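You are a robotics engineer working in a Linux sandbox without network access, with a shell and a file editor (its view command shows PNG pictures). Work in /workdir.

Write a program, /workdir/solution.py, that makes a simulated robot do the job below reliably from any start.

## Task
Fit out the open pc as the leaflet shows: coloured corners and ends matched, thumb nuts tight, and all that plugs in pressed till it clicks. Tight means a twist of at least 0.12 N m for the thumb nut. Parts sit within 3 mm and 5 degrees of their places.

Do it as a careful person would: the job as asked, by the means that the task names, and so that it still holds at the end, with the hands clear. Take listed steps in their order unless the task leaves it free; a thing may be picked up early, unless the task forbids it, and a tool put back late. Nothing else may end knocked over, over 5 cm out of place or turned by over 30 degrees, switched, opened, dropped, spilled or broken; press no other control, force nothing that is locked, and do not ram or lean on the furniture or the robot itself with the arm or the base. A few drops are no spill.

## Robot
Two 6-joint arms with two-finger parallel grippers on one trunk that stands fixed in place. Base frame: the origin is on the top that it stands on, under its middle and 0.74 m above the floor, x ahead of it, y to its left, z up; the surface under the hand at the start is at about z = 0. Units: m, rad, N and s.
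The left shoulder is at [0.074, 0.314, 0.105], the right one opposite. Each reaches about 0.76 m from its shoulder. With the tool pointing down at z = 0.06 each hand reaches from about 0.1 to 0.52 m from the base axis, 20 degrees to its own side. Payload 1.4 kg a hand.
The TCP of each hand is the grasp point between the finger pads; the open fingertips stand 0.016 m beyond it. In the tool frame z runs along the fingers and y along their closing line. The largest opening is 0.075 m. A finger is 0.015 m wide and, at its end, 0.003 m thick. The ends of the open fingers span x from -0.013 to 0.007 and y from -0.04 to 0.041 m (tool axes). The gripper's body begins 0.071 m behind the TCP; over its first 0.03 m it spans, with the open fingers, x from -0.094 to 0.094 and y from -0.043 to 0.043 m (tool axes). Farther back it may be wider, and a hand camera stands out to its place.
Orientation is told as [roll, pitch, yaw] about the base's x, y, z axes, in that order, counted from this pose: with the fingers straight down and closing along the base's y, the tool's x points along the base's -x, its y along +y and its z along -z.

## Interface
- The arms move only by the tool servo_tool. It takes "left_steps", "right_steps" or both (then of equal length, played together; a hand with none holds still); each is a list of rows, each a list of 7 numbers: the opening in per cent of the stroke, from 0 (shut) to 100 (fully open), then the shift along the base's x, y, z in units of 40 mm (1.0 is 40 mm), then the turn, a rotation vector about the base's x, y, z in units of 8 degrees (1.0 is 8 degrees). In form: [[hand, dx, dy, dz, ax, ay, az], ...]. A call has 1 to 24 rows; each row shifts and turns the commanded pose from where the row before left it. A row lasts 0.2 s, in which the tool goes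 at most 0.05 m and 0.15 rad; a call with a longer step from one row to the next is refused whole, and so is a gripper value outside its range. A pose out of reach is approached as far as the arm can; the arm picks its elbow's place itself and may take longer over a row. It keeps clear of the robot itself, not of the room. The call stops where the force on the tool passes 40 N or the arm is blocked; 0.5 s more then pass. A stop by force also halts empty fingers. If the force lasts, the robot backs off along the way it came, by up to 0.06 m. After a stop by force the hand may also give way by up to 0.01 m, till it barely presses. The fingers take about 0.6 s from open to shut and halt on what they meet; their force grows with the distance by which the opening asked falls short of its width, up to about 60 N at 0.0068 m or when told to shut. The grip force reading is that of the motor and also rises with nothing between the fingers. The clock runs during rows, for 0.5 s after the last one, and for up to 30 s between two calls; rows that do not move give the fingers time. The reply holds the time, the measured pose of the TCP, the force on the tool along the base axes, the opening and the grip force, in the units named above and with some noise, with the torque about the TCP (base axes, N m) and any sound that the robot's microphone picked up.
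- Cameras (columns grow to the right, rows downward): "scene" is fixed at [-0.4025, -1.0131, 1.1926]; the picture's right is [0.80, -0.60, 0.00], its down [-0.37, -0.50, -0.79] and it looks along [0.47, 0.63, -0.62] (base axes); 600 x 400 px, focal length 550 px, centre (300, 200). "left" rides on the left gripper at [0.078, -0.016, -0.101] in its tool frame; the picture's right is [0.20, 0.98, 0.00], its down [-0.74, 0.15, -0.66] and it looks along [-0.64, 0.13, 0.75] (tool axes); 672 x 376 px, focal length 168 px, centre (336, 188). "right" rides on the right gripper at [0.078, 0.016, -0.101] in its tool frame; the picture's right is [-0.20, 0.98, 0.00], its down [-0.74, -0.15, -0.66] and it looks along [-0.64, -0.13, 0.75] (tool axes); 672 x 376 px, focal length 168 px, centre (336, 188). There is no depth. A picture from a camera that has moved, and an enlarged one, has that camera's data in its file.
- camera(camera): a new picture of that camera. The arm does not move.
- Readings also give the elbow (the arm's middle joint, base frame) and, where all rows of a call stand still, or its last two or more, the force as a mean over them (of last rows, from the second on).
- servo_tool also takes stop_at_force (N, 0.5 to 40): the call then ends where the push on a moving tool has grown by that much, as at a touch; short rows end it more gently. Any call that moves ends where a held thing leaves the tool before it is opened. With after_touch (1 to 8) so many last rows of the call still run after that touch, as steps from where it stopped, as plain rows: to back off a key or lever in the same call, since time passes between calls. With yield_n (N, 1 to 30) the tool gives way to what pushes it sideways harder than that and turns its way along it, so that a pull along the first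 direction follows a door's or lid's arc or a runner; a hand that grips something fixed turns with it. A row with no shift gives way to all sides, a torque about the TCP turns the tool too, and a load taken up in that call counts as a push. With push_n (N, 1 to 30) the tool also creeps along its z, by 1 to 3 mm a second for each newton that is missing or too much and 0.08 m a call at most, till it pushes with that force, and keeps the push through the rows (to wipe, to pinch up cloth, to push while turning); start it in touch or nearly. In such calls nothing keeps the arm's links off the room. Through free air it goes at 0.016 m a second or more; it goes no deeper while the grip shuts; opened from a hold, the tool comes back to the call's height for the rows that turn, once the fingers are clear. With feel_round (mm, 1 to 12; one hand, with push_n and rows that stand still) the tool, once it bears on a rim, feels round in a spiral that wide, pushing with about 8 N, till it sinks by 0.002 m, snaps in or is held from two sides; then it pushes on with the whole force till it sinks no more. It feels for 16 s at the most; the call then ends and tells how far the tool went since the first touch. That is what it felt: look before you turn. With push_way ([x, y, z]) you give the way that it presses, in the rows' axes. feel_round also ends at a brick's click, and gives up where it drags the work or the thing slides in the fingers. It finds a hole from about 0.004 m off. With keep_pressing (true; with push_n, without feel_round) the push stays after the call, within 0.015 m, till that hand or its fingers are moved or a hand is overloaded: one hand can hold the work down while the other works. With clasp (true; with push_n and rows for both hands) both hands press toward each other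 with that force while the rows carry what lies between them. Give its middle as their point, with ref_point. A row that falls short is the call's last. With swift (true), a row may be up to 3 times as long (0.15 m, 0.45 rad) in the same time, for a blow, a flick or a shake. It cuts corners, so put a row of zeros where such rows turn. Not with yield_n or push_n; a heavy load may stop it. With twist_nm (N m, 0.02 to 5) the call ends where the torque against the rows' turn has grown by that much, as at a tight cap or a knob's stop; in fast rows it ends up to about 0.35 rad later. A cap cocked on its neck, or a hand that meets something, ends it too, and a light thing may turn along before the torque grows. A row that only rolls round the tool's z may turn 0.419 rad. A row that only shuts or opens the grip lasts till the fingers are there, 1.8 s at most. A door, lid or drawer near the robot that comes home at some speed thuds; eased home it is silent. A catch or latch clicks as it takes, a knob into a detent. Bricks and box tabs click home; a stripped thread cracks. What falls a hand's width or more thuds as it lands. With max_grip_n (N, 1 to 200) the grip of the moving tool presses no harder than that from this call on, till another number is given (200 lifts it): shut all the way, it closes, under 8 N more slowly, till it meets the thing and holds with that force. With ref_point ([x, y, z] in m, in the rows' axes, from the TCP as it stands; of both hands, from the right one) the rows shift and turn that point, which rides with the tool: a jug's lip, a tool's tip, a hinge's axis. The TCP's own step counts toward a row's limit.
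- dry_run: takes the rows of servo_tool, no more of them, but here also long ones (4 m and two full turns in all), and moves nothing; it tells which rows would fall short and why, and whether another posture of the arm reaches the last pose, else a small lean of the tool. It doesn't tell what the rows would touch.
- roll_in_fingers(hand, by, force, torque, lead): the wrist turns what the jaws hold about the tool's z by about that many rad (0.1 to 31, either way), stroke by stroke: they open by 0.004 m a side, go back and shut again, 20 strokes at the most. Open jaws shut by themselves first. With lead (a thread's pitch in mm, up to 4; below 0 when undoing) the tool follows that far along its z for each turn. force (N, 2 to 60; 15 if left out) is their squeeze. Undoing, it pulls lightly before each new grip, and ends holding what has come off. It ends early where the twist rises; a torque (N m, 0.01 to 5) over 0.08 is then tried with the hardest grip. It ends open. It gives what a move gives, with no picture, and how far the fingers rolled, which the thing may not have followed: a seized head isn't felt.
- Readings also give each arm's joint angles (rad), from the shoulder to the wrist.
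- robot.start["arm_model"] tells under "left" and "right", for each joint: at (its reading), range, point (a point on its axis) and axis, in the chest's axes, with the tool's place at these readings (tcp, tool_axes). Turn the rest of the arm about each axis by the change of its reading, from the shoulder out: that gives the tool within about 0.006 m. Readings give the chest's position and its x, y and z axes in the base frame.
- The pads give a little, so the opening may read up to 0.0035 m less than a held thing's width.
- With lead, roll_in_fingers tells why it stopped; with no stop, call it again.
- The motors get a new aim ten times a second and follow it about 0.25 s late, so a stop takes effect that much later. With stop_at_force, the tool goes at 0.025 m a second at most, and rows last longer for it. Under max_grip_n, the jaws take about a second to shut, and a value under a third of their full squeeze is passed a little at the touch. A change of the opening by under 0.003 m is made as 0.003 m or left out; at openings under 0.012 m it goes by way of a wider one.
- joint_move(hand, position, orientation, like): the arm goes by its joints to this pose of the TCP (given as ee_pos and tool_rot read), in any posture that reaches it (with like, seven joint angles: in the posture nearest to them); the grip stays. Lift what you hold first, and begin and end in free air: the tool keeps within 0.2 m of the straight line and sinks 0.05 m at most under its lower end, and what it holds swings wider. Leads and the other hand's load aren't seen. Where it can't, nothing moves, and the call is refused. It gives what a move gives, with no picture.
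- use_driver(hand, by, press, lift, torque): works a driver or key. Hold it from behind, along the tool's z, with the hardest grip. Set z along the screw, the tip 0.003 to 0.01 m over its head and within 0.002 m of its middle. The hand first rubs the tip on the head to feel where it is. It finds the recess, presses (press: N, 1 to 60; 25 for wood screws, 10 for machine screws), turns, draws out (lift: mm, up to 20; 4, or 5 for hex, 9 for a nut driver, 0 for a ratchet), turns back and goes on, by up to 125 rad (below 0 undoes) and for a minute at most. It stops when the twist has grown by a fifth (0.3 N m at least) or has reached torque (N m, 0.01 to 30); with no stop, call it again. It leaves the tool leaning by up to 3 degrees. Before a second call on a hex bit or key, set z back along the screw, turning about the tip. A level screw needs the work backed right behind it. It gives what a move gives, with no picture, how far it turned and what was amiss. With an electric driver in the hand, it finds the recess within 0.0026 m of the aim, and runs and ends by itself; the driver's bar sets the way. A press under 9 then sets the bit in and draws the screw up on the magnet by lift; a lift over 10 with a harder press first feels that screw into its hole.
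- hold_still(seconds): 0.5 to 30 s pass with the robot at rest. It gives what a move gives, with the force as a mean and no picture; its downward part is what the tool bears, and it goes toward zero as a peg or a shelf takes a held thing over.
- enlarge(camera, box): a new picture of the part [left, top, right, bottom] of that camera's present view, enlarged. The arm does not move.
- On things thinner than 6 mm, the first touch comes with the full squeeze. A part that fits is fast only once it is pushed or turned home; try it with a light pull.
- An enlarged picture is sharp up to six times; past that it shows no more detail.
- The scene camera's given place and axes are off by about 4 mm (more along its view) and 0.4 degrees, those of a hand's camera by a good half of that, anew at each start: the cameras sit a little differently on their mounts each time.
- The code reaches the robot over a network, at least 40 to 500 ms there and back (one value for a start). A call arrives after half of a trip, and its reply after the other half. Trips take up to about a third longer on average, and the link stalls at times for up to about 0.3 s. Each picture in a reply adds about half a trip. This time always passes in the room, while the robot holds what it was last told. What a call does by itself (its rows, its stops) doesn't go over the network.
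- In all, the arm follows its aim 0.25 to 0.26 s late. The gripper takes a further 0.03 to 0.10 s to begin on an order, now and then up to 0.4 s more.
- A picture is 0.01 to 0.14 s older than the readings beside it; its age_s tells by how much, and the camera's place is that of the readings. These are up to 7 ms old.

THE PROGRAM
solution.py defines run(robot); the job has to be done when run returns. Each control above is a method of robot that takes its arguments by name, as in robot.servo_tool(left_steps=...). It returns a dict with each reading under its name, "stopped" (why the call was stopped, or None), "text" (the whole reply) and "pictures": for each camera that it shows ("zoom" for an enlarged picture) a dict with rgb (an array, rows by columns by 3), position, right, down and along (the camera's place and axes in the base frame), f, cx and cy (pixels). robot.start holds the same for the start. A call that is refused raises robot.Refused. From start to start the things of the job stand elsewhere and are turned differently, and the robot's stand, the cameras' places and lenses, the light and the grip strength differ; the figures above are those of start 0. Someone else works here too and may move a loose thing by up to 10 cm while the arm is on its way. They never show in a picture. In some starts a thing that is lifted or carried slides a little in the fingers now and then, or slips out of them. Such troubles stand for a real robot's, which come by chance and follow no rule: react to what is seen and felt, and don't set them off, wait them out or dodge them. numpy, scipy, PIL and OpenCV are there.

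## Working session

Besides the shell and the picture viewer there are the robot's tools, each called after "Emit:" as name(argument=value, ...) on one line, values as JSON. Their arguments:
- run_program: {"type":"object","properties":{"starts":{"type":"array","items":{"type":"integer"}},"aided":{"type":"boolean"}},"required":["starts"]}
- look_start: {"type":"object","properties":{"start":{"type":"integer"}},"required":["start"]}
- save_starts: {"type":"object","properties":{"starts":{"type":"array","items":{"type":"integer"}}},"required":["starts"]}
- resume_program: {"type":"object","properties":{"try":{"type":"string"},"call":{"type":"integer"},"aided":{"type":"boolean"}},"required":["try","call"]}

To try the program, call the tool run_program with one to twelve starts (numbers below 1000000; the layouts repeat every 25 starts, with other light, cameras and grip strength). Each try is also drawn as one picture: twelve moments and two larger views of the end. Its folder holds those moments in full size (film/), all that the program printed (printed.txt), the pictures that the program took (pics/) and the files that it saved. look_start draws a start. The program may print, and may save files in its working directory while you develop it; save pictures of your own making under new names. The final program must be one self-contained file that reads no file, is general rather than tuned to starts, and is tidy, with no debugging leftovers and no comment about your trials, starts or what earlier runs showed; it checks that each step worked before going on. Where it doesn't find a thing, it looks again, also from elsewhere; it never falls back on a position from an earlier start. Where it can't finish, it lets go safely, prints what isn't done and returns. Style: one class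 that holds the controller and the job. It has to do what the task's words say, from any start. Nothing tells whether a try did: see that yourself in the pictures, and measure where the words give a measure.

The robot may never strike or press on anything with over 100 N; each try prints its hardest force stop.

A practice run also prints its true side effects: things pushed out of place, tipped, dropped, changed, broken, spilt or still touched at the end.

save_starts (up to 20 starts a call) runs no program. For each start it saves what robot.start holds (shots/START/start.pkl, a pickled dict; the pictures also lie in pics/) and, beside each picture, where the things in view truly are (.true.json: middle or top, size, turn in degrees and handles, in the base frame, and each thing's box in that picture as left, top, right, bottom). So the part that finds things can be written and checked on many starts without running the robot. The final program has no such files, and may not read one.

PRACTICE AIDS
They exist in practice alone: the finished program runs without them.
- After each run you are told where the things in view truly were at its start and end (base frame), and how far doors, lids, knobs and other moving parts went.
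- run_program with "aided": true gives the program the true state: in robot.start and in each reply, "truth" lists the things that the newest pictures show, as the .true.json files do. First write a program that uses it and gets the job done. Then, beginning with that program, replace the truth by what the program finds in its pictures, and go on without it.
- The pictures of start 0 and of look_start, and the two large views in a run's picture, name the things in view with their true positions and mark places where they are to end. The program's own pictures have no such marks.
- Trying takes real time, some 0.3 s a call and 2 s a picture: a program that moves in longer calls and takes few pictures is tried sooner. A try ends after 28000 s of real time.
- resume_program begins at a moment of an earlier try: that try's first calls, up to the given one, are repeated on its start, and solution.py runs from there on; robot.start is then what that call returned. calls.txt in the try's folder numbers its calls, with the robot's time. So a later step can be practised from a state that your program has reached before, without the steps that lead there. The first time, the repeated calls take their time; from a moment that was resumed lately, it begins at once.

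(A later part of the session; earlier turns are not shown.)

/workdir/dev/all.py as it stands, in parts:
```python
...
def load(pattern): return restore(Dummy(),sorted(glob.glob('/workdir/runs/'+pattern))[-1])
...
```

View /workdir/runs/046_start68/film.png

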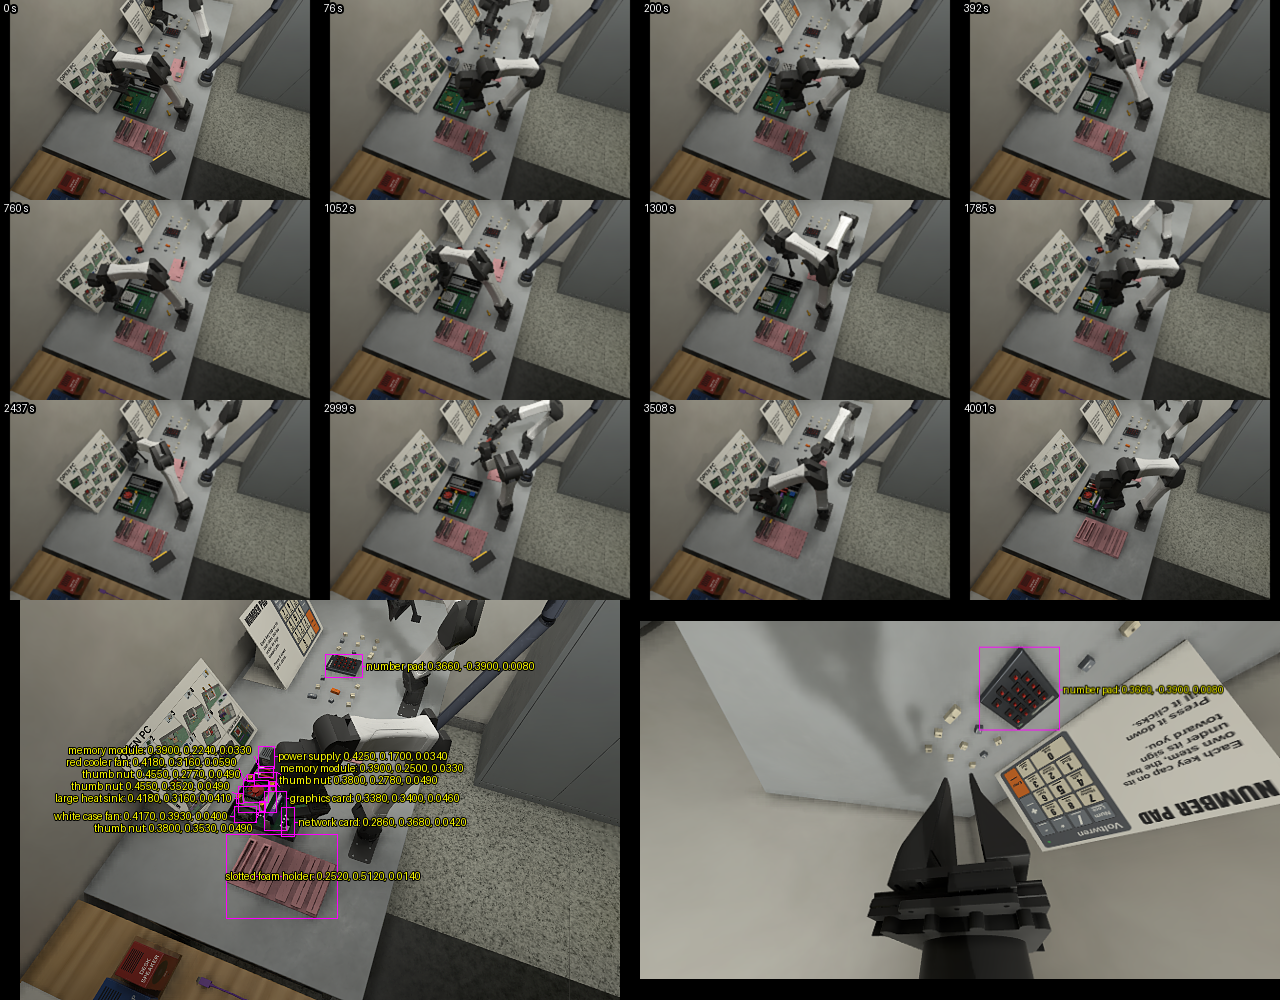

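```bash
cd /workdir; ls runs | head -30 | tr '\n' ' '; ls pics | head -50 | tr '\n' ' '; ls runs/00[2-7]_start0/pics | head -80 | tr '\n' ' '
```

```text
002_start1 003_start0 004_start0 005_start0 006_start0 007_start0 008_start0 009_start0 009_start2 009_start5 010_start13 010_start6 010_start8 011_start8 012_start14 013_start0 013_start1 013_start12 013_start18 013_start3 013_start8 014_start0 015_start0 015_start1 016_start0 017_start0 017_start1 018_start11 019_start0 019_start1 runs/003_start0/pics: 000_left.json 000_left.png 000_right.json 000_right.png 000_scene.json 000_scene.png 001_zoom.json 001_zoom.png 002_zoom.json 002_zoom.png 003_zoom.json 003_zoom.png 004_zoom.json 004_zoom.png 005_zoom.json 005_zoom.png 006_zoom.json 006_zoom.png  runs/004_start0/pics: 000_left.json 000_left.png 000_right.json 000_right.png 000_scene.json 000_scene.png 003_left.json 003_left.png 004_zoom.json 004_zoom.png 005_zoom.json 005_zoom.png 007_zoom.json 007_zoom.png 008_zoom.json 008_zoom.png 009_zoom.json 009_zoom.png 011_left.json 011_left.png 012_zoom.json 012_zoom.png  runs/005_start0/pics: 000_left.json 000_left.png 000_right.json 000_right.png 000_scene.json 000_scene.png 003_left.json 003_left.png  runs/006_start0/pics: 000_left.json 000_left.png 000_right.json 000_right.png 000_scene.json 000_scene.png 003_left.json 003_left.png 004_zoom.json 004_zoom.png 007_left.json 007_left.png 008_zoom.json 008_zoom.png 009_zoom.json 009_zoom.png 010_zoom.json 010_zoom.png 011_zoom.json 011_zoom.png 012_zoom.json 012_zoom.png 013_zoom.json 013_zoom.png 014_zoom.json 
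```

```bash
cd /workdir; cat dev/mont.py; ls runs/006_start0/pics/*.png runs/007_start0/pics/*.png | tr '\n' ' ' | sed 's#runs/##g; s#/pics##g'; python3 dev/mont.py /tmp/b.png 4 0.5 runs/006_start0/pics/0*_zoom.png
```

```text
import sys,cv2,numpy as np
# usage: mont.py out cols scale files...
out,cols,sc=sys.argv[1],int(sys.argv[2]),float(sys.argv[3])
ims=[]
for f in sys.argv[4:]:
    im=cv2.imread(f)
    if im.shape[:2]==(376,672): im=im[::-1,::-1].copy()
    im=cv2.resize(im,None,fx=sc,fy=sc,interpolation=cv2.INTER_AREA if sc<1 else cv2.INTER_CUBIC)
    cv2.putText(im,f.split('/')[-1][:-4],(4,14),0,0.45,(0,255,255),1); ims.append(im)
H=max(i.shape[0] for i in ims);W=max(i.shape[1] for i in ims)
ims=[cv2.copyMakeBorder(i,0,H-i.shape[0],0,W-i.shape[1],0) for i in ims]
while len(ims)%cols: ims.append(np.zeros_like(ims[0]))
cv2.imwrite(out,np.vstack([np.hstack(ims[i:i+cols]) for i in range(0,len(ims),cols)]))
006_start0/000_left.png 006_start0/000_right.png 006_start0/000_scene.png 006_start0/003_left.png 006_start0/004_zoom.png 006_start0/007_left.png 006_start0/008_zoom.png 006_start0/009_zoom.png 006_start0/010_zoom.png 006_start0/011_zoom.png 006_start0/012_zoom.png 006_start0/013_zoom.png 006_start0/014_zoom.png 006_start0/015_zoom.png 006_start0/016_zoom.png 006_start0/017_zoom.png 007_start0/000_left.png 007_start0/000_right.png 007_start0/000_scene.png 007_start0/005_left.png 007_start0/006_zoom.png 007_start0/007_zoom.png 007_start0/008_zoom.png 007_start0/009_zoom.png 007_start0/010_zoom.png 007_start0/011_zoom.png 007_start0/012_zoom.png 007_start0/013_zoom.png 007_start0/014_zoom.png 007_start0/017_left.png 007_start0/018_zoom.png 007_start0/019_zoom.png 007_start0/020_zoom.png 007_start0/021_zoom.png 007_start0/022_zoom.png 007_start0/023_zoom.png 007_start0/024_zoom.png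 007_start0/025_zoom.png 007_start0/026_zoom.png 007_start0/029_left.png 007_start0/030_zoom.png 007_start0/031_zoom.png 007_start0/032_zoom.png 007_start0/033_zoom.png 007_start0/034_zoom.png 007_start0/035_zoom.png 007_start0/036_zoom.png 007_start0/037_zoom.png 007_start0/038_zoom.png 007_start0/041_left.png 007_start0/042_zoom.png 007_start0/043_zoom.png 007_start0/044_zoom.png 007_start0/045_zoom.png 007_start0/046_zoom.png 007_start0/047_zoom.png 007_start0/048_zoom.png 007_start0/049_zoom.png 007_start0/050_zoom.png 007_start0/054_left.png 007_start0/055_zoom.png 007_start0/056_zoom.png 007_start0/057_zoom.png 007_start0/058_zoom.png 007_start0/059_zoom.png 007_start0/060_zoom.png 007_start0/062_zoom.png 007_start0/063_zoom.png 007_start0/064_zoom.png 007_start0/065_zoom.png 007_start0/066_zoom.png 007_start0/067_zoom.png 
```

View /tmp/b.png

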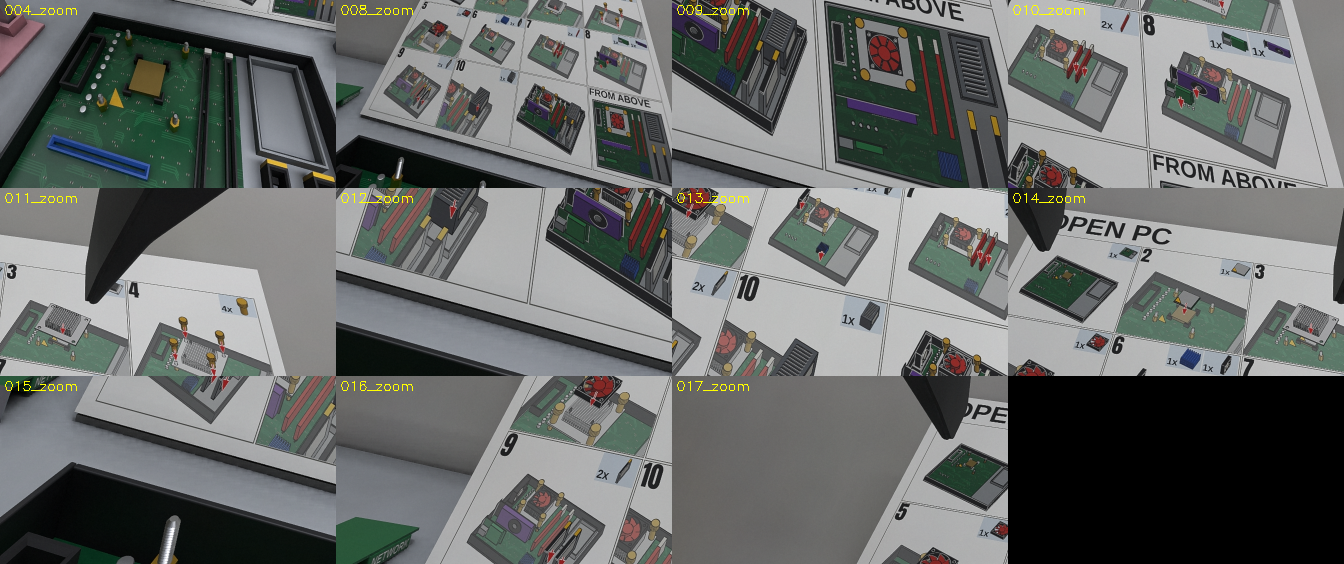

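```bash
cd /workdir; python3 dev/mont.py /tmp/b.png 2 1.0 runs/006_start0/pics/009_zoom.png runs/006_start0/pics/013_zoom.png runs/006_start0/pics/012_zoom.png runs/006_start0/pics/014_zoom.png; L=""; for s in 62 63 65 68 69 71; do L="$L $(ls runs/046_start$s/pics/*zoom.png | sort -V | tail -1)"; done; echo $L; python3 dev/mont.py /tmp/c.png 2 1.0 $L
```

```text
runs/046_start62/pics/1528_zoom.png runs/046_start63/pics/1593_zoom.png runs/046_start65/pics/1602_zoom.png runs/046_start68/pics/1923_zoom.png runs/046_start69/pics/1657_zoom.png runs/046_start71/pics/1487_zoom.png
```

View /tmp/b.png

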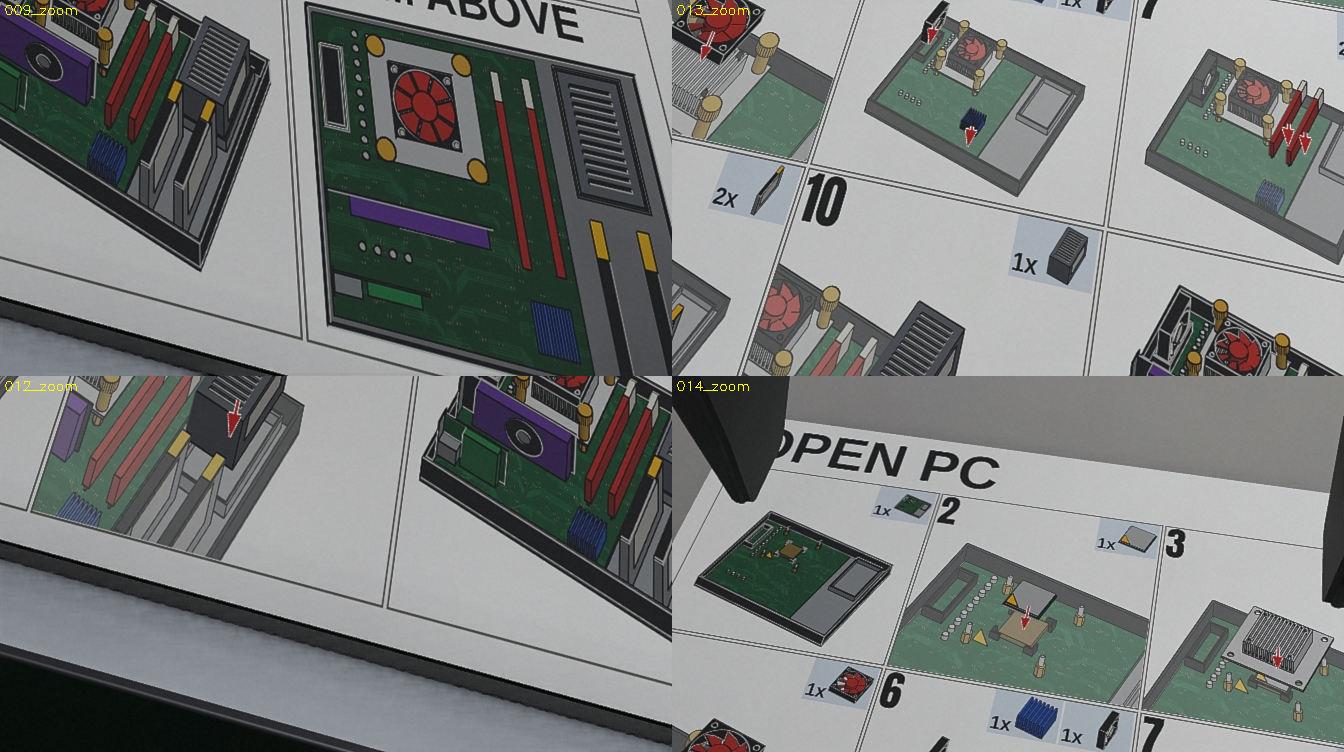

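View /tmp/c.png

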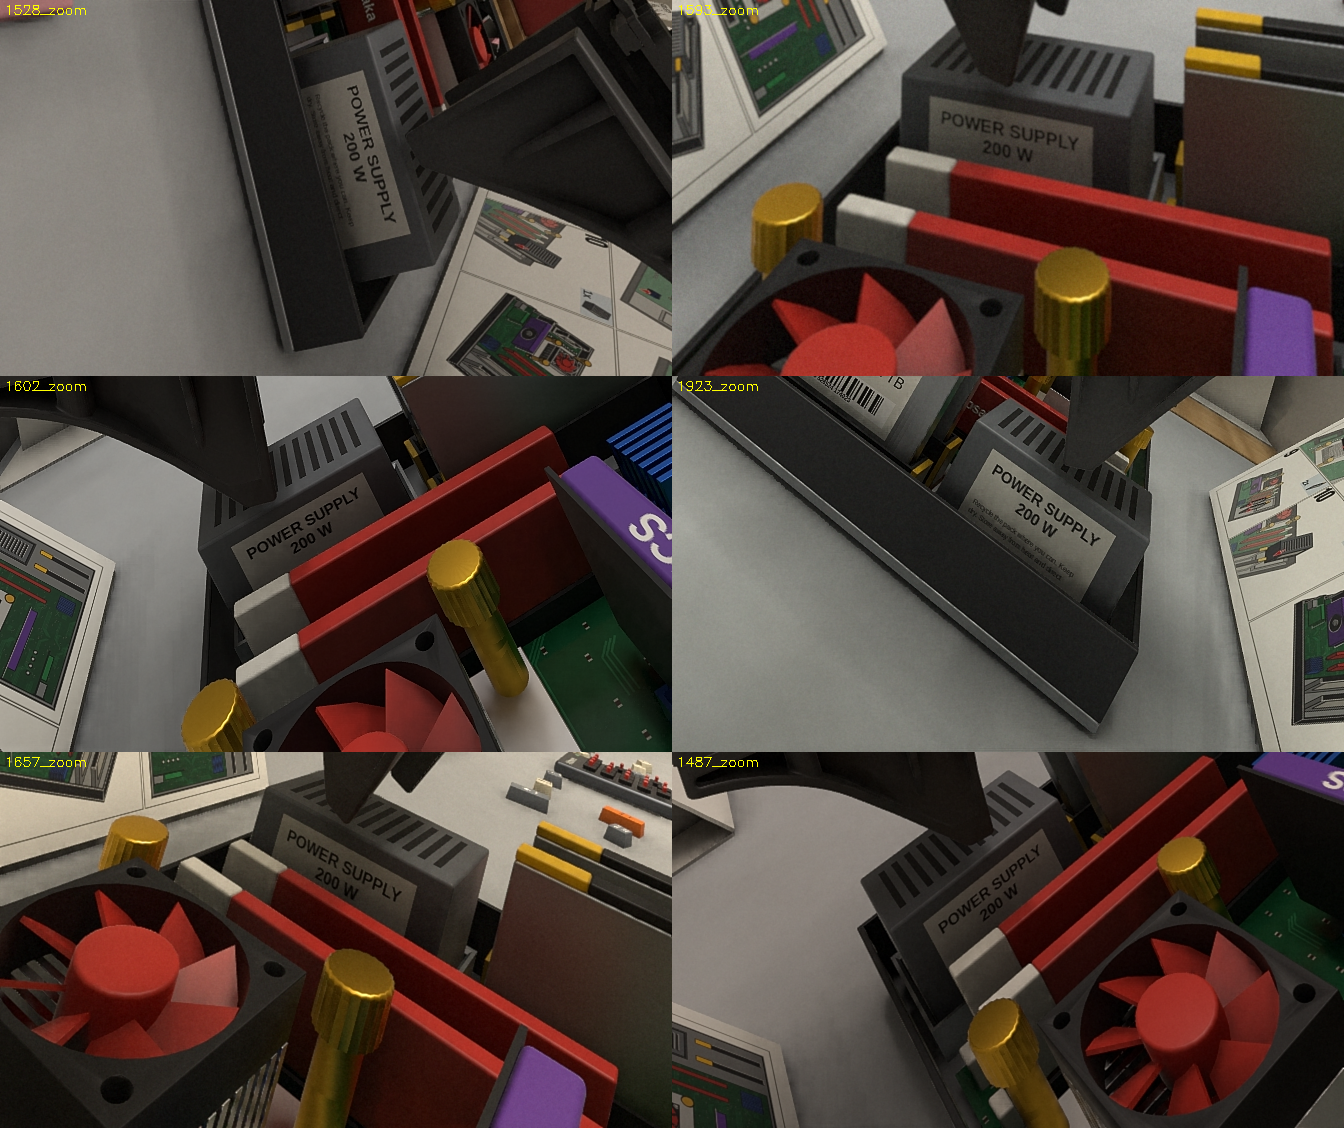

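```bash
cd /workdir; python3 - <<'EOF'
import json,glob
f=sorted(glob.glob('shots/0/pics/*.true.json'))
for g in f:
    d=json.load(open(g)); print(g,[k for k in d if k!='things'])
    for t in d['things']:
        if 'fan' in t['name'] or 'pc' in t['name']: print('  ',t)
EOF
grep -n -A14 "def case_fan_shape" src/c_models.py
for s in 68 62 64 67 71 73; do grep -A60 "== 5.0" runs/046_start$s/log.txt | grep "inspect case\|seated case" | cut -c1-60; done; ls runs/046_start68 | grep "^v1[01]" | tr '\n' ' '
```

```text
shots/0/pics/000_left.true.json ['time_s']
   {'name': 'white case fan', 'centre': [0.254, -0.191, 0.036], 'size': [0.056, 0.056, 0.015], 'yaw': -94.0, 'tilt': 90, 'foot_top_z': [0.008, 0.064]}
shots/0/pics/000_right.true.json ['time_s']
   {'name': 'white case fan', 'centre': [0.254, -0.191, 0.036], 'size': [0.056, 0.056, 0.015], 'yaw': -94.0, 'tilt': 90, 'foot_top_z': [0.008, 0.064]}
shots/0/pics/000_scene.true.json ['time_s']
   {'name': 'white case fan', 'centre': [0.254, -0.191, 0.036], 'size': [0.056, 0.056, 0.015], 'yaw': -94.0, 'tilt': 90, 'foot_top_z': [0.008, 0.064], 'box': [314, 290, 322, 306]}
96:def case_fan_shape():
97-    return body(box("black", (-28, 28), (-7.5, 7.5), (0, 56)) + rod("any", 0, 28, [(-7.55, 26), (7.55, 26)], 32, Y)
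98-                + rod("white", 0, 28, [(-7.6, 11), (7.6, 11)], 24, Y))
99-
100-
101-def small_sink_shape():
102-    solids = box("blue", (-15, 15), (-15, 15), (0, 3))
103-    for k in range(7):
104-        solids += box("blue", (-15, 15), span(-13.8 + 4.6 * k, 1.2), (3, 20))
105-    return body(solids)
106-
107-
108-def memory_shape():
109-    return body(box("red", (-66, 44.2), (-3.3, 3.3), (6.1, 35.5)) + box("white", (44.2, 66), (-3.5, 3.5), (6.1, 35.5))
110-                + box("yellow", (-65.7, 65.7), (-0.8, 0.8), (0, 6.1)))
[1150] inspect case fan found 0.45 merit 0.29 [ 0.2 -0.4  0.
[1153] inspect case fan found 0.49 merit 0.33 [ 0.2 -0.3  0.
[1203] seated case fan views 2 found 0.64 [-0.8  0.4 -0.   0
[937] inspect case fan found 0.67 merit 0.47 [-0.2  0.9  0.1
[940] inspect case fan found 0.65 merit 0.45 [-0.1  0.9  0.1
[984] seated case fan views 2 found 0.63 [-0.4 -0.1  0.7 -0.
[1034] inspect case fan found 0.51 merit 0.36 [ 0.4 -0.5  0.
[1082] seated case fan views 2 found 0.65 [ 1.4 -0.1 -0.1  0
[1113] inspect case fan found 0.64 merit 0.45 [-0.3 -0.3  0.
[1163] seated case fan views 2 found 0.56 [ 0.3 -0.2 -0.1  0
[887] inspect case fan found 0.65 merit 0.45 [ 0.3  0.3 -0. 
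[943] seated case fan views 2 found 0.57 [ 0.   0.1  0.3 -0.
[909] inspect case fan found 0.62 merit 0.38 [-0.6  0.7  0.5
[913] inspect case fan found 0.55 merit 0.33 [-0.3  0.7 -0.3
[957] seated case fan views 2 found 0.59 [ 0.1 -0.4  0.9 -0.
v1004_inspect0.jpg v1016_inspect0.jpg v1016_inspect1.jpg v1023_inspect0.jpg v1029_inspect0.jpg v1046_load0.jpg v1049_load0.jpg v1049_load1.jpg v1056_load0.jpg v1056_load1.jpg v1070_load0.jpg v1070_load1.jpg v1076_load0.jpg v1076_load1.jpg v1076_shown0.jpg v1076_shown1.jpg v1083_load0.jpg v1083_load1.jpg v1086_offer0.jpg v1089_offer0.jpg v1097_load0.jpg v1103_load0.jpg v1103_load1.jpg v1106_offer0.jpg v1111_offer0.jpg v1120_load0.jpg v1125_base0.jpg v1126_base0.jpg v1126_load0.jpg v1126_load1.jpg v1129_base0.jpg v1130_base0.jpg v1130_load0.jpg v1130_load1.jpg v1137_base0.jpg v1138_base0.jpg v1138_load0.jpg v1138_load1.jpg v1150_inspect0.jpg v1153_inspect0.jpg v1165_load0.jpg v1172_base0.jpg v1173_base0.jpg v1173_load0.jpg v1173_load1.jpg v1177_base0.jpg v1178_base0.jpg v1178_load0.jpg v1178_load1.jpg v1194_base0.jpg v1195_base0.jpg v1195_load0.jpg v1195_load1.jpg 
```

```bash
cd /workdir; python3 - <<'EOF'
import cv2,numpy as np,glob
fs=['046_start68/v1150_inspect0','046_start68/v1203_seated0','046_start68/v1203_seated1','046_start62/v0937_inspect0','046_start62/v0984_seated0','046_start62/v0984_seated1','046_start67/v1113_inspect0','046_start67/v1163_seated0','046_start67/v1163_seated1']
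ims=[cv2.resize(cv2.imread('runs/'+f+'.jpg'),None,fx=.66,fy=.66,interpolation=cv2.INTER_AREA) for f in fs]
cv2.imwrite('/tmp/b.png',np.vstack([np.hstack(ims[i:i+3]) for i in (0,3,6)]))
EOF
```

```text
(no output)
```

View /tmp/b.png

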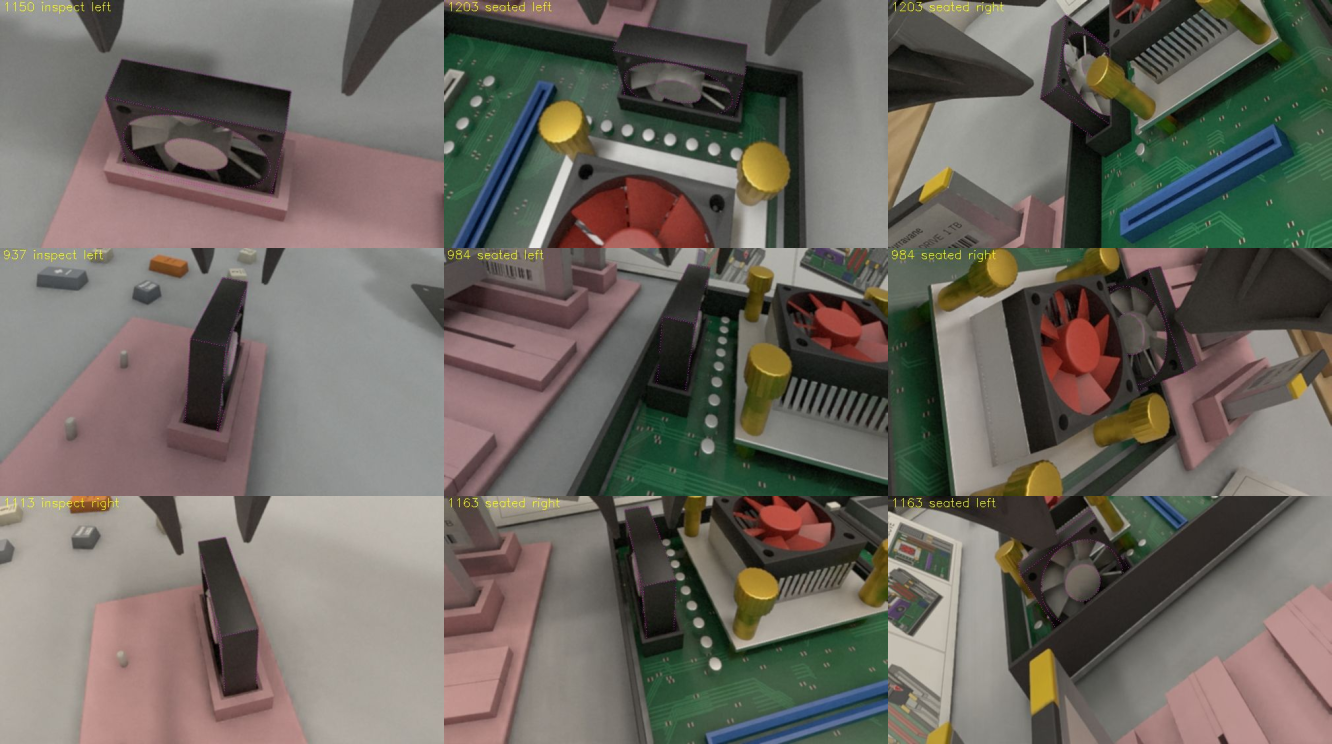

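```bash
cd /workdir; cat src/a_head.py src/i_find.py
```

```text
"""Fits out the open PC as its leaflet shows, with two arms and their hand cameras.

Every thing is a small model of convex solids. The cameras lay these models on their pictures to
tell where things are, and the same models keep the hands clear of what stands around. Lengths are
in m, except in the models, which are in mm.
"""
import functools
import heapq
import itertools
import math
from types import SimpleNamespace as Record

import cv2
import numpy as np
from scipy.optimize import least_squares
from scipy.spatial import ConvexHull
from scipy.spatial.transform import Rotation

cv2.setNumThreads(1)
MM = 0.001
DEG = math.pi / 180
UP = np.array([0.0, 0.0, 1.0])
DOWNWARD = np.diag([-1.0, 1.0, -1.0])
X, Y, Z = range(3)


# ---------------------------------------------------------------- poses (singly or in stacks)

def spin(axis, angle):
    angle = np.asarray(angle, float)
    i, j = (axis + 1) % 3, (axis + 2) % 3
    out = np.zeros(angle.shape + (3, 3))
    out[..., axis, axis] = 1
    out[..., i, i] = out[..., j, j] = np.cos(angle)
    out[..., j, i] = np.sin(angle)
    out[..., i, j] = -out[..., j, i]
    return out


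def exp_rot(vector):
    return Rotation.from_rotvec(vector).as_matrix()


def log_rot(matrix):
    return Rotation.from_matrix(matrix).as_rotvec()


def pose(rotation=np.eye(3), position=(0, 0, 0)):
    out = np.zeros(np.broadcast_shapes(np.shape(rotation)[:-2], np.shape(position)[:-1]) + (4, 4))
    out[..., :3, :3], out[..., :3, 3], out[..., 3, 3] = rotation, position, 1
    return out


def inverse(frame):
    back = np.swapaxes(frame[..., :3, :3], -1, -2)
    return pose(back, -(back @ frame[..., :3, 3:])[..., 0])


def apply(frame, points):
    """Points in a frame's axes, told in its parent's."""
    turned = np.asarray(points, float) @ np.swapaxes(frame[..., :3, :3], -1, -2)
    stacked = frame.ndim > 2 and np.ndim(points) > 1
    return turned + (frame[..., None, :3, 3] if stacked else frame[..., :3, 3])


def shifted(frame, shift):
    return pose(frame[..., :3, :3], frame[..., :3, 3] + shift)


def level(frame):
    """The frame set upright on the table."""
    return pose(spin(Z, math.atan2(frame[Y, X], frame[X, X])), frame[:3, 3] * [1, 1, 0])


def nudged(frame, step):
    """The frame after a small step (turn, shift) in its own axes."""
    return frame @ pose(exp_rot(step[..., :3]), step[..., 3:])


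def gap(start, end):
    """The step (turn, shift) in start's axes that leads to end."""
    between = inverse(start) @ end
    return np.concatenate([log_rot(between[..., :3, :3]), between[..., :3, 3]], -1)


def length(vector):
    return np.linalg.norm(vector, axis=-1)


def unit(vector):
    return np.asarray(vector, float) / np.maximum(length(vector), 1e-12)[..., None]


def axes_from(along, across):
    """The rotation whose z is along and whose y is as near to across as may be."""
    along = unit(along)
    first = unit(np.cross(across, along))
    return np.stack(np.broadcast_arrays(first, np.cross(along, first), along), -1)


def doubt(degrees, millimetres):
    """The covariance of a step, from its spreads about and along the axes."""
    return np.diag(np.r_[np.ones(3) * degrees * DEG, np.ones(3) * millimetres * MM] ** 2)

    # ------------------------------------------------------------ finding the things

    def workable(self, points):
        """Which of these points lie on the work area around the PC and within an arm's reach."""
        x, y, _ = np.moveaxis(apply(inverse(self.pc.pose), points), -1, 0)
        return ((points[..., X] > 0) & (points[..., X] < 0.69) & (np.abs(y) < 0.52)
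                & (np.hypot(points[..., X] - 0.06, np.abs(points[..., Y]) - 0.3) < 0.66))

    def in_pc(self, points):
        return (np.abs(apply(inverse(self.pc.pose), points)[:, :2]) < self.pc.shape.high[:2]).all(1)

    def work_area(self, spacing, covered=False):
        """Places on the table of the work area that nothing known covers, or else on top of what does."""
        places = np.array([(x, y, 0) for x in np.arange(0.01, 0.7, spacing) for y in np.arange(-0.9, 0.95, spacing)])
        places = places[self.workable(places)]
        places[:, Z] = np.maximum(-room_over(relief(self.scene(), self.fixtures), places), 0)
        return places[places[:, Z] < (0.06 if covered else 3 * MM)]

    def prepare(self, views, without=()):
        """Gives each view a sketch in which the known things are entered."""
        for view in views:
            view.sketch = sketch(view)
            cover(view.sketch, view.own + self.scene(without) + [(fixtures_shape(), np.eye(4))])
        return views

    def find_leaflets(self, views):
        """Finds the leaflet behind the PC and its neighbour."""
        shape = leaflet_shape()
        for beside in (0, -0.665):
            guess = self.pc.pose @ pose(position=[0.17, beside, 0])
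            foot = apply(guess, [[x, y, 1.7 * x] for x in (0, 0.04) for y in np.linspace(-0.25 - beside / 2, 0.25, 5)])
            best = sorted(views, key=lambda view: -shown(view, foot))[:8]
            seen = max((fit(best, shape, guess @ pose(position=[x, y, 0]), doubt([0.2, 0.5, 1.2], [7, 9, 0.3]),
                            self.scene(), 3, 60) for x in np.linspace(-0.03, 0.03, 4) for y in np.linspace(-0.04, 0.04, 5)),
                       key=lambda result: result.found)
            self.things.append(Record(kind=None, shape=shape, seat=None,
                                      pose=seen.pose if seen.found > 0.25 else guess @ pose(position=[-0.035, 0, 0])))

    def take_stock(self, first_views):
        """Looks over the work area and enters the parts, their holders and whatever else stands there."""
        for view in first_views:
            view.tool = self.links(view.arm, view.joints).tool
            view.pose, view.own[0] = view.tool @ view.arm.mount, (view.own[0][0], view.tool)
        views = self.survey(self.work_area(0.03), 12) + first_views
        keep_views(self, views, None)  #dbg
        return self.read_stock(views)

    def read_stock(self, views):
        self.things = []
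        self.find_leaflets(views)
        self.prepare(views)
        wanted = [kind for kind in self.kinds for _ in kind.seats]
        wanted.sort(key=lambda kind: (SEARCH_ORDER.index(kind.marks[0]), -length(kind.shape.high - kind.shape.low)))
        sought = [Record(kind=kind, shape=kind.shape, pose=None, merit=0, last=None, doubted=[], misses=0, seat=None)
                  for kind in holder_kinds() + wanted]
        self.things += sought
        for sure in (0.01, 0.22):
            for thing in (thing for thing in sought if thing.merit < sure):
                seen = self.spot(views, thing, self.workable)
                if seen and seen.merit > thing.merit:
                    thing.pose, thing.merit = seen.pose, seen.merit
                for view in views if thing.merit else []:
                    cover(view.sketch, [(thing.shape, thing.pose)])
            for holder in self.holders():
                self.settle_holder(views, holder)
        self.map_clutter(views, self.workable)
        return views

    def holders(self):
        return [thing for thing in self.present() if thing.kind and not len(thing.kind.seats)]

    def settle_holder(self, views, holder):
        """Lets the parts that wait in a holder tell which way round it lies."""
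        told = [level(part.pose @ inverse(home)) for part in self.present() if part.kind for home in homes_of(holder, part)]
        frames = np.array([holder.pose] + told)
        corners = apply(frames, [holder.shape.low, holder.shape.high])
        votes = (length(corners[:, None] - corners).max(-1) < 0.015).sum(1)
        seen = weigh(views, holder.kind, frames[votes.argmax()], self.scene([holder]))
        holder.pose = bedded(holder.kind, seen.pose)

    def spot(self, views, thing, allowed, refuted=()):
        """The likeliest sighting of a missing thing in these views, away from the refuted places, or None."""
        fresh = lambda points: length(points[:, None] - np.array([9 * UP, *refuted])).min(1) > 0.02
        possible = lambda points: allowed(points) & fresh(points) & (~self.in_pc(points) | (thing.kind.leans > 1))
        homes = [holder.pose @ home for holder in self.holders() for home in homes_of(holder, thing)]
        homes = [home for home in homes if fresh(apply(home, [thing.shape.middle]))]
        marked = [(apply(home, thing.shape.middle), 1.6) for home in homes] + [(place, 0.8) for place in thing.doubted]
        return detect(views, thing.kind, possible, self.present([thing]), self.random, homes, marked)

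    def look_closer(self, part, frame):
        """Looks from close by and from several sides at what may be a missing part; gives the sighting or None."""
        points = apply(frame, part.shape.skin[::len(part.shape.skin) // 12 + 1])
        views = self.prepare(self.survey(points, 3, close=True))
        near = lambda places: length(places - points.mean(0)) < 0.03
        seen = detect(views, part.kind, near, self.present(), self.random, [frame]) if views else None
        shot(views, part.shape, seen.pose if seen else frame, self.scene(), 'closer')  #dbg
        return seen

    def look_for(self, part):
        """Looks for a part that is missing: near its last place, then at what is unknown, and then all over."""
        around = lambda radius: lambda points: self.workable(points) & (length((points - part.last)[..., :2]) < radius)
        unknown = relief([], self.ground - self.fixtures)
        cluttered = lambda points: self.workable(points) & (room_over(unknown, points * [1, 1, 0] + 3 * MM * UP) < 0)
        stages = [(around(0.12), 4), (around(0.25), 6)] * (part.last is not None) + [(cluttered, 6), (self.workable, 12)]
        views, refuted, best = [], [], Record(pose=None, merit=0.12)
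        for thing in self.present() if part.last is not None else []:
            if thing.kind and len(thing.kind.seats) and thing.seat is None and thing.merit < 0.22:
                thing.pose = None if around(0.05)(apply(thing.pose, thing.shape.middle)) else thing.pose
        self.chart()
        for where, stops in stages:
            places = self.work_area(0.015 if where is cluttered else 0.03, part.kind.leans > 1)
            if best.merit > 0.2 or not where(places).any():
                continue
            views += self.prepare(self.survey(places[where(places)], stops))
            keep_views(self, views, part)  #dbg
            for _ in range(2 * bool(views)):
                seen = self.spot(views, part, self.workable if where is cluttered else where, refuted)
                trace('look_for', part.kind.name, stops, *([seen.pose[:3, 3] / MM, 'up', seen.pose[Z, :3], 'merit %.2f' % seen.merit] if seen else ['nothing']))  #dbg
                if seen is None:
                    break
                if seen.merit < 0.35:
                    refuted.append(apply(seen.pose, part.shape.middle))
                    seen = self.look_closer(part, seen.pose) or best
                    trace('  closer', *([seen.pose[:3, 3] / MM, 'up', seen.pose[Z, :3], 'merit %.2f' % seen.merit] if seen is not best else ['nothing']))  #dbg
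                best = max(best, seen, key=lambda sighting: sighting.merit)
                if best.merit > 0.2:
                    break
        part.pose, part.merit = best.pose, best.merit
        if part.pose is None:
            part.kind = tumbled(part.kind)
            return
        for view in views:
            cover(view.sketch, [(part.shape, part.pose)])
        middle = apply(part.pose, part.shape.middle)
        self.map_clutter(views, lambda points: self.workable(points) & (length((points - middle)[..., :2]) < 0.12))

    def look_for_pc(self):
        """Finds the PC anew after it was not seen at its place."""
        corners = np.array([(x, y, 0.03) for x in np.linspace(-0.15, 0.15, 7) for y in np.linspace(-0.2, 0.2, 9)])
        views = self.survey(apply(self.pc.pose, corners), 3)
        self.move_pc(self.find_pc(views, self.pc.pose))
        self.pc.astray = False

    def map_clutter(self, views, seen):
        """Raises the ground outside the work area, and at the places seen where unknown things stand."""
        cells = np.stack(np.meshgrid(*[np.arange(0, n, 2) for n in MAP_SIZE], indexing="ij"), -1)
        places = np.dstack([MAP_LOW + (cells + 1) * CELL, 0 * cells[..., 0]])
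        heights = np.where(self.workable(places) | (np.abs(places[..., Y]) < 0.25), self.clutter * ~seen(places), 0.09)
        free = seen(places) & (room_over(relief(self.scene(), self.fixtures), places + 6 * MM * UP, 9) > 8 * MM)
        heights[free] = clutter([view.sketch for view in views], places[free])
        heights = cv2.morphologyEx(np.float32(heights), cv2.MORPH_OPEN, np.ones((2, 2)))
        self.clutter = cv2.morphologyEx(heights, cv2.MORPH_CLOSE, np.ones((3, 3)))
        self.ground = np.maximum(self.fixtures, np.kron(self.clutter, np.ones((2, 2), np.float32)))
        self.chart()
```

```bash
cd /workdir; grep -n "#dbg" src/*.py | grep -v "^\S*\s*\(trace\|shot\)(" | cut -c1-170; grep -n "#" src/*.py | grep -v "#dbg" | cut -c1-170
```

```text
src/g_robot.py:152:            audit(arm, reply)  #dbg
src/i_find.py:46:        keep_views(self, views, None)  #dbg
src/i_find.py:116:            keep_views(self, views, part)  #dbg
src/j_plan.py:148:                costs += 9 * (FORCE_MODE[0] == (tip is rear))  #dbg
src/n_job.py:36:                save(self, 'trouble')  #dbg
src/a_head.py:27:# ---------------------------------------------------------------- poses (singly or in stacks)
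src/b_solids.py:2:# ---------------------------------------------------------------- shapes
src/b_solids.py:4:# Paints: log brightness against the table, two log colour ratios, and how far each may stray.
src/c_models.py:3:FIRM = 35.5    # N, a little under the force at which the arms stop by themselves
src/c_models.py:67:# The parts, each turned as it sits in the PC, with its origin under the middle of what plugs in.
src/d_vision.py:2:# ---------------------------------------------------------------- seeing shapes
src/d_vision2.py:3:# ---------------------------------------------------------------- finding shapes
src/e_arm.py:2:# ---------------------------------------------------------------- the arms
src/e_arm.py:6:STIFFNESS = np.array([80, 80, 80, 10, 10, 10])    # N m for each rad by which a joint trails its command
src/e_arm.py:7:MOST_LEAD = np.array([0.19, 0.19, 0.19, 0.32, 0.4, 0.4])    # beyond which the robot takes an arm to be blocked
src/e_arm.py:8:FRICTION = np.array([0.5, 0.9, 1.2, 0.11, 0.08, 0.1])    # N m
src/e_arm.py:9:PLAY = np.array([2, 0.4, 0.2, 0.2, 0.4, 0.3]) * 1e-3    # how far each link trails its motor
src/e_arm.py:10:SAG = np.array([0, 0, 0, 0.054, 0.054, 0.054])    # rad for each m of lever of the gripper's weight
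src/e_arm.py:14:TIP = 0.016    # from the TCP to the fingertips
src/e_arm.py:15:PAD = np.array([0.0, 0.0, 0.009])    # where the fingers bear on a part
src/e_arm.py:16:SLACK = 0.005    # between each open finger and a part
src/f_map.py:2:# ---------------------------------------------------------------- room to move
src/f_plan.py:2:# ---------------------------------------------------------------- planning
src/f_plan.py:6:PECKS = np.array([0, 0, 1.2, 1.5]) * MM    # how far beside its seat a part is aimed, touch after touch
src/f_plan.py:7:FEEL = 8    # N, with which a part is felt into its seat
src/f_plan.py:9:TIGHT = 0.17    # N m
src/f_plan.py:10:CLEAR = 0.27    # the share of its edges that are found where a thing shows clearly
src/f_plan.py:11:THIN = 2.5 * MM    # a grip up to this width can't be told from an empty one by the opening
src/f_plan.py:12:REGRIP = 4    # what a change of grip costs a plan
src/f_plan.py:13:SETBACKS = 12    # borne in one step before it is given up
src/f_plan.py:14:PATIENCE = 7200    # s, after which the job is given up
src/g_robot.py:2:# ---------------------------------------------------------------- the job
src/g_robot.py:17:        self.clicks = 0    # heard so far, less the pops of what came out again
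src/g_robot.py:18:        self.attempt = None    # the arm last sent to work, and its joint angles there
src/g_robot.py:19:        self.setbacks = []    # the attempts that failed in the step at hand
src/g_robot.py:36:    # ------------------------------------------------------------ where the arms are
src/g_robot.py:137:    # ------------------------------------------------------------ moving
src/g_robot.py:281:    # ------------------------------------------------------------ looking
src/h_calib.py:2:    # ------------------------------------------------------------ getting to know the robot and the room
src/i_find.py:2:    # ------------------------------------------------------------ finding the things
src/j_plan.py:2:    # ------------------------------------------------------------ choosing grips
src/k_work.py:2:    # ------------------------------------------------------------ moving finely
src/l_look.py:2:    # ------------------------------------------------------------ looking closely
src/m_hand.py:2:    # ------------------------------------------------------------ handling the parts
src/m_hand.py:252:    # ------------------------------------------------------------ the thumb nuts
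src/n_job.py:2:    # ------------------------------------------------------------ the steps of the leaflet
```

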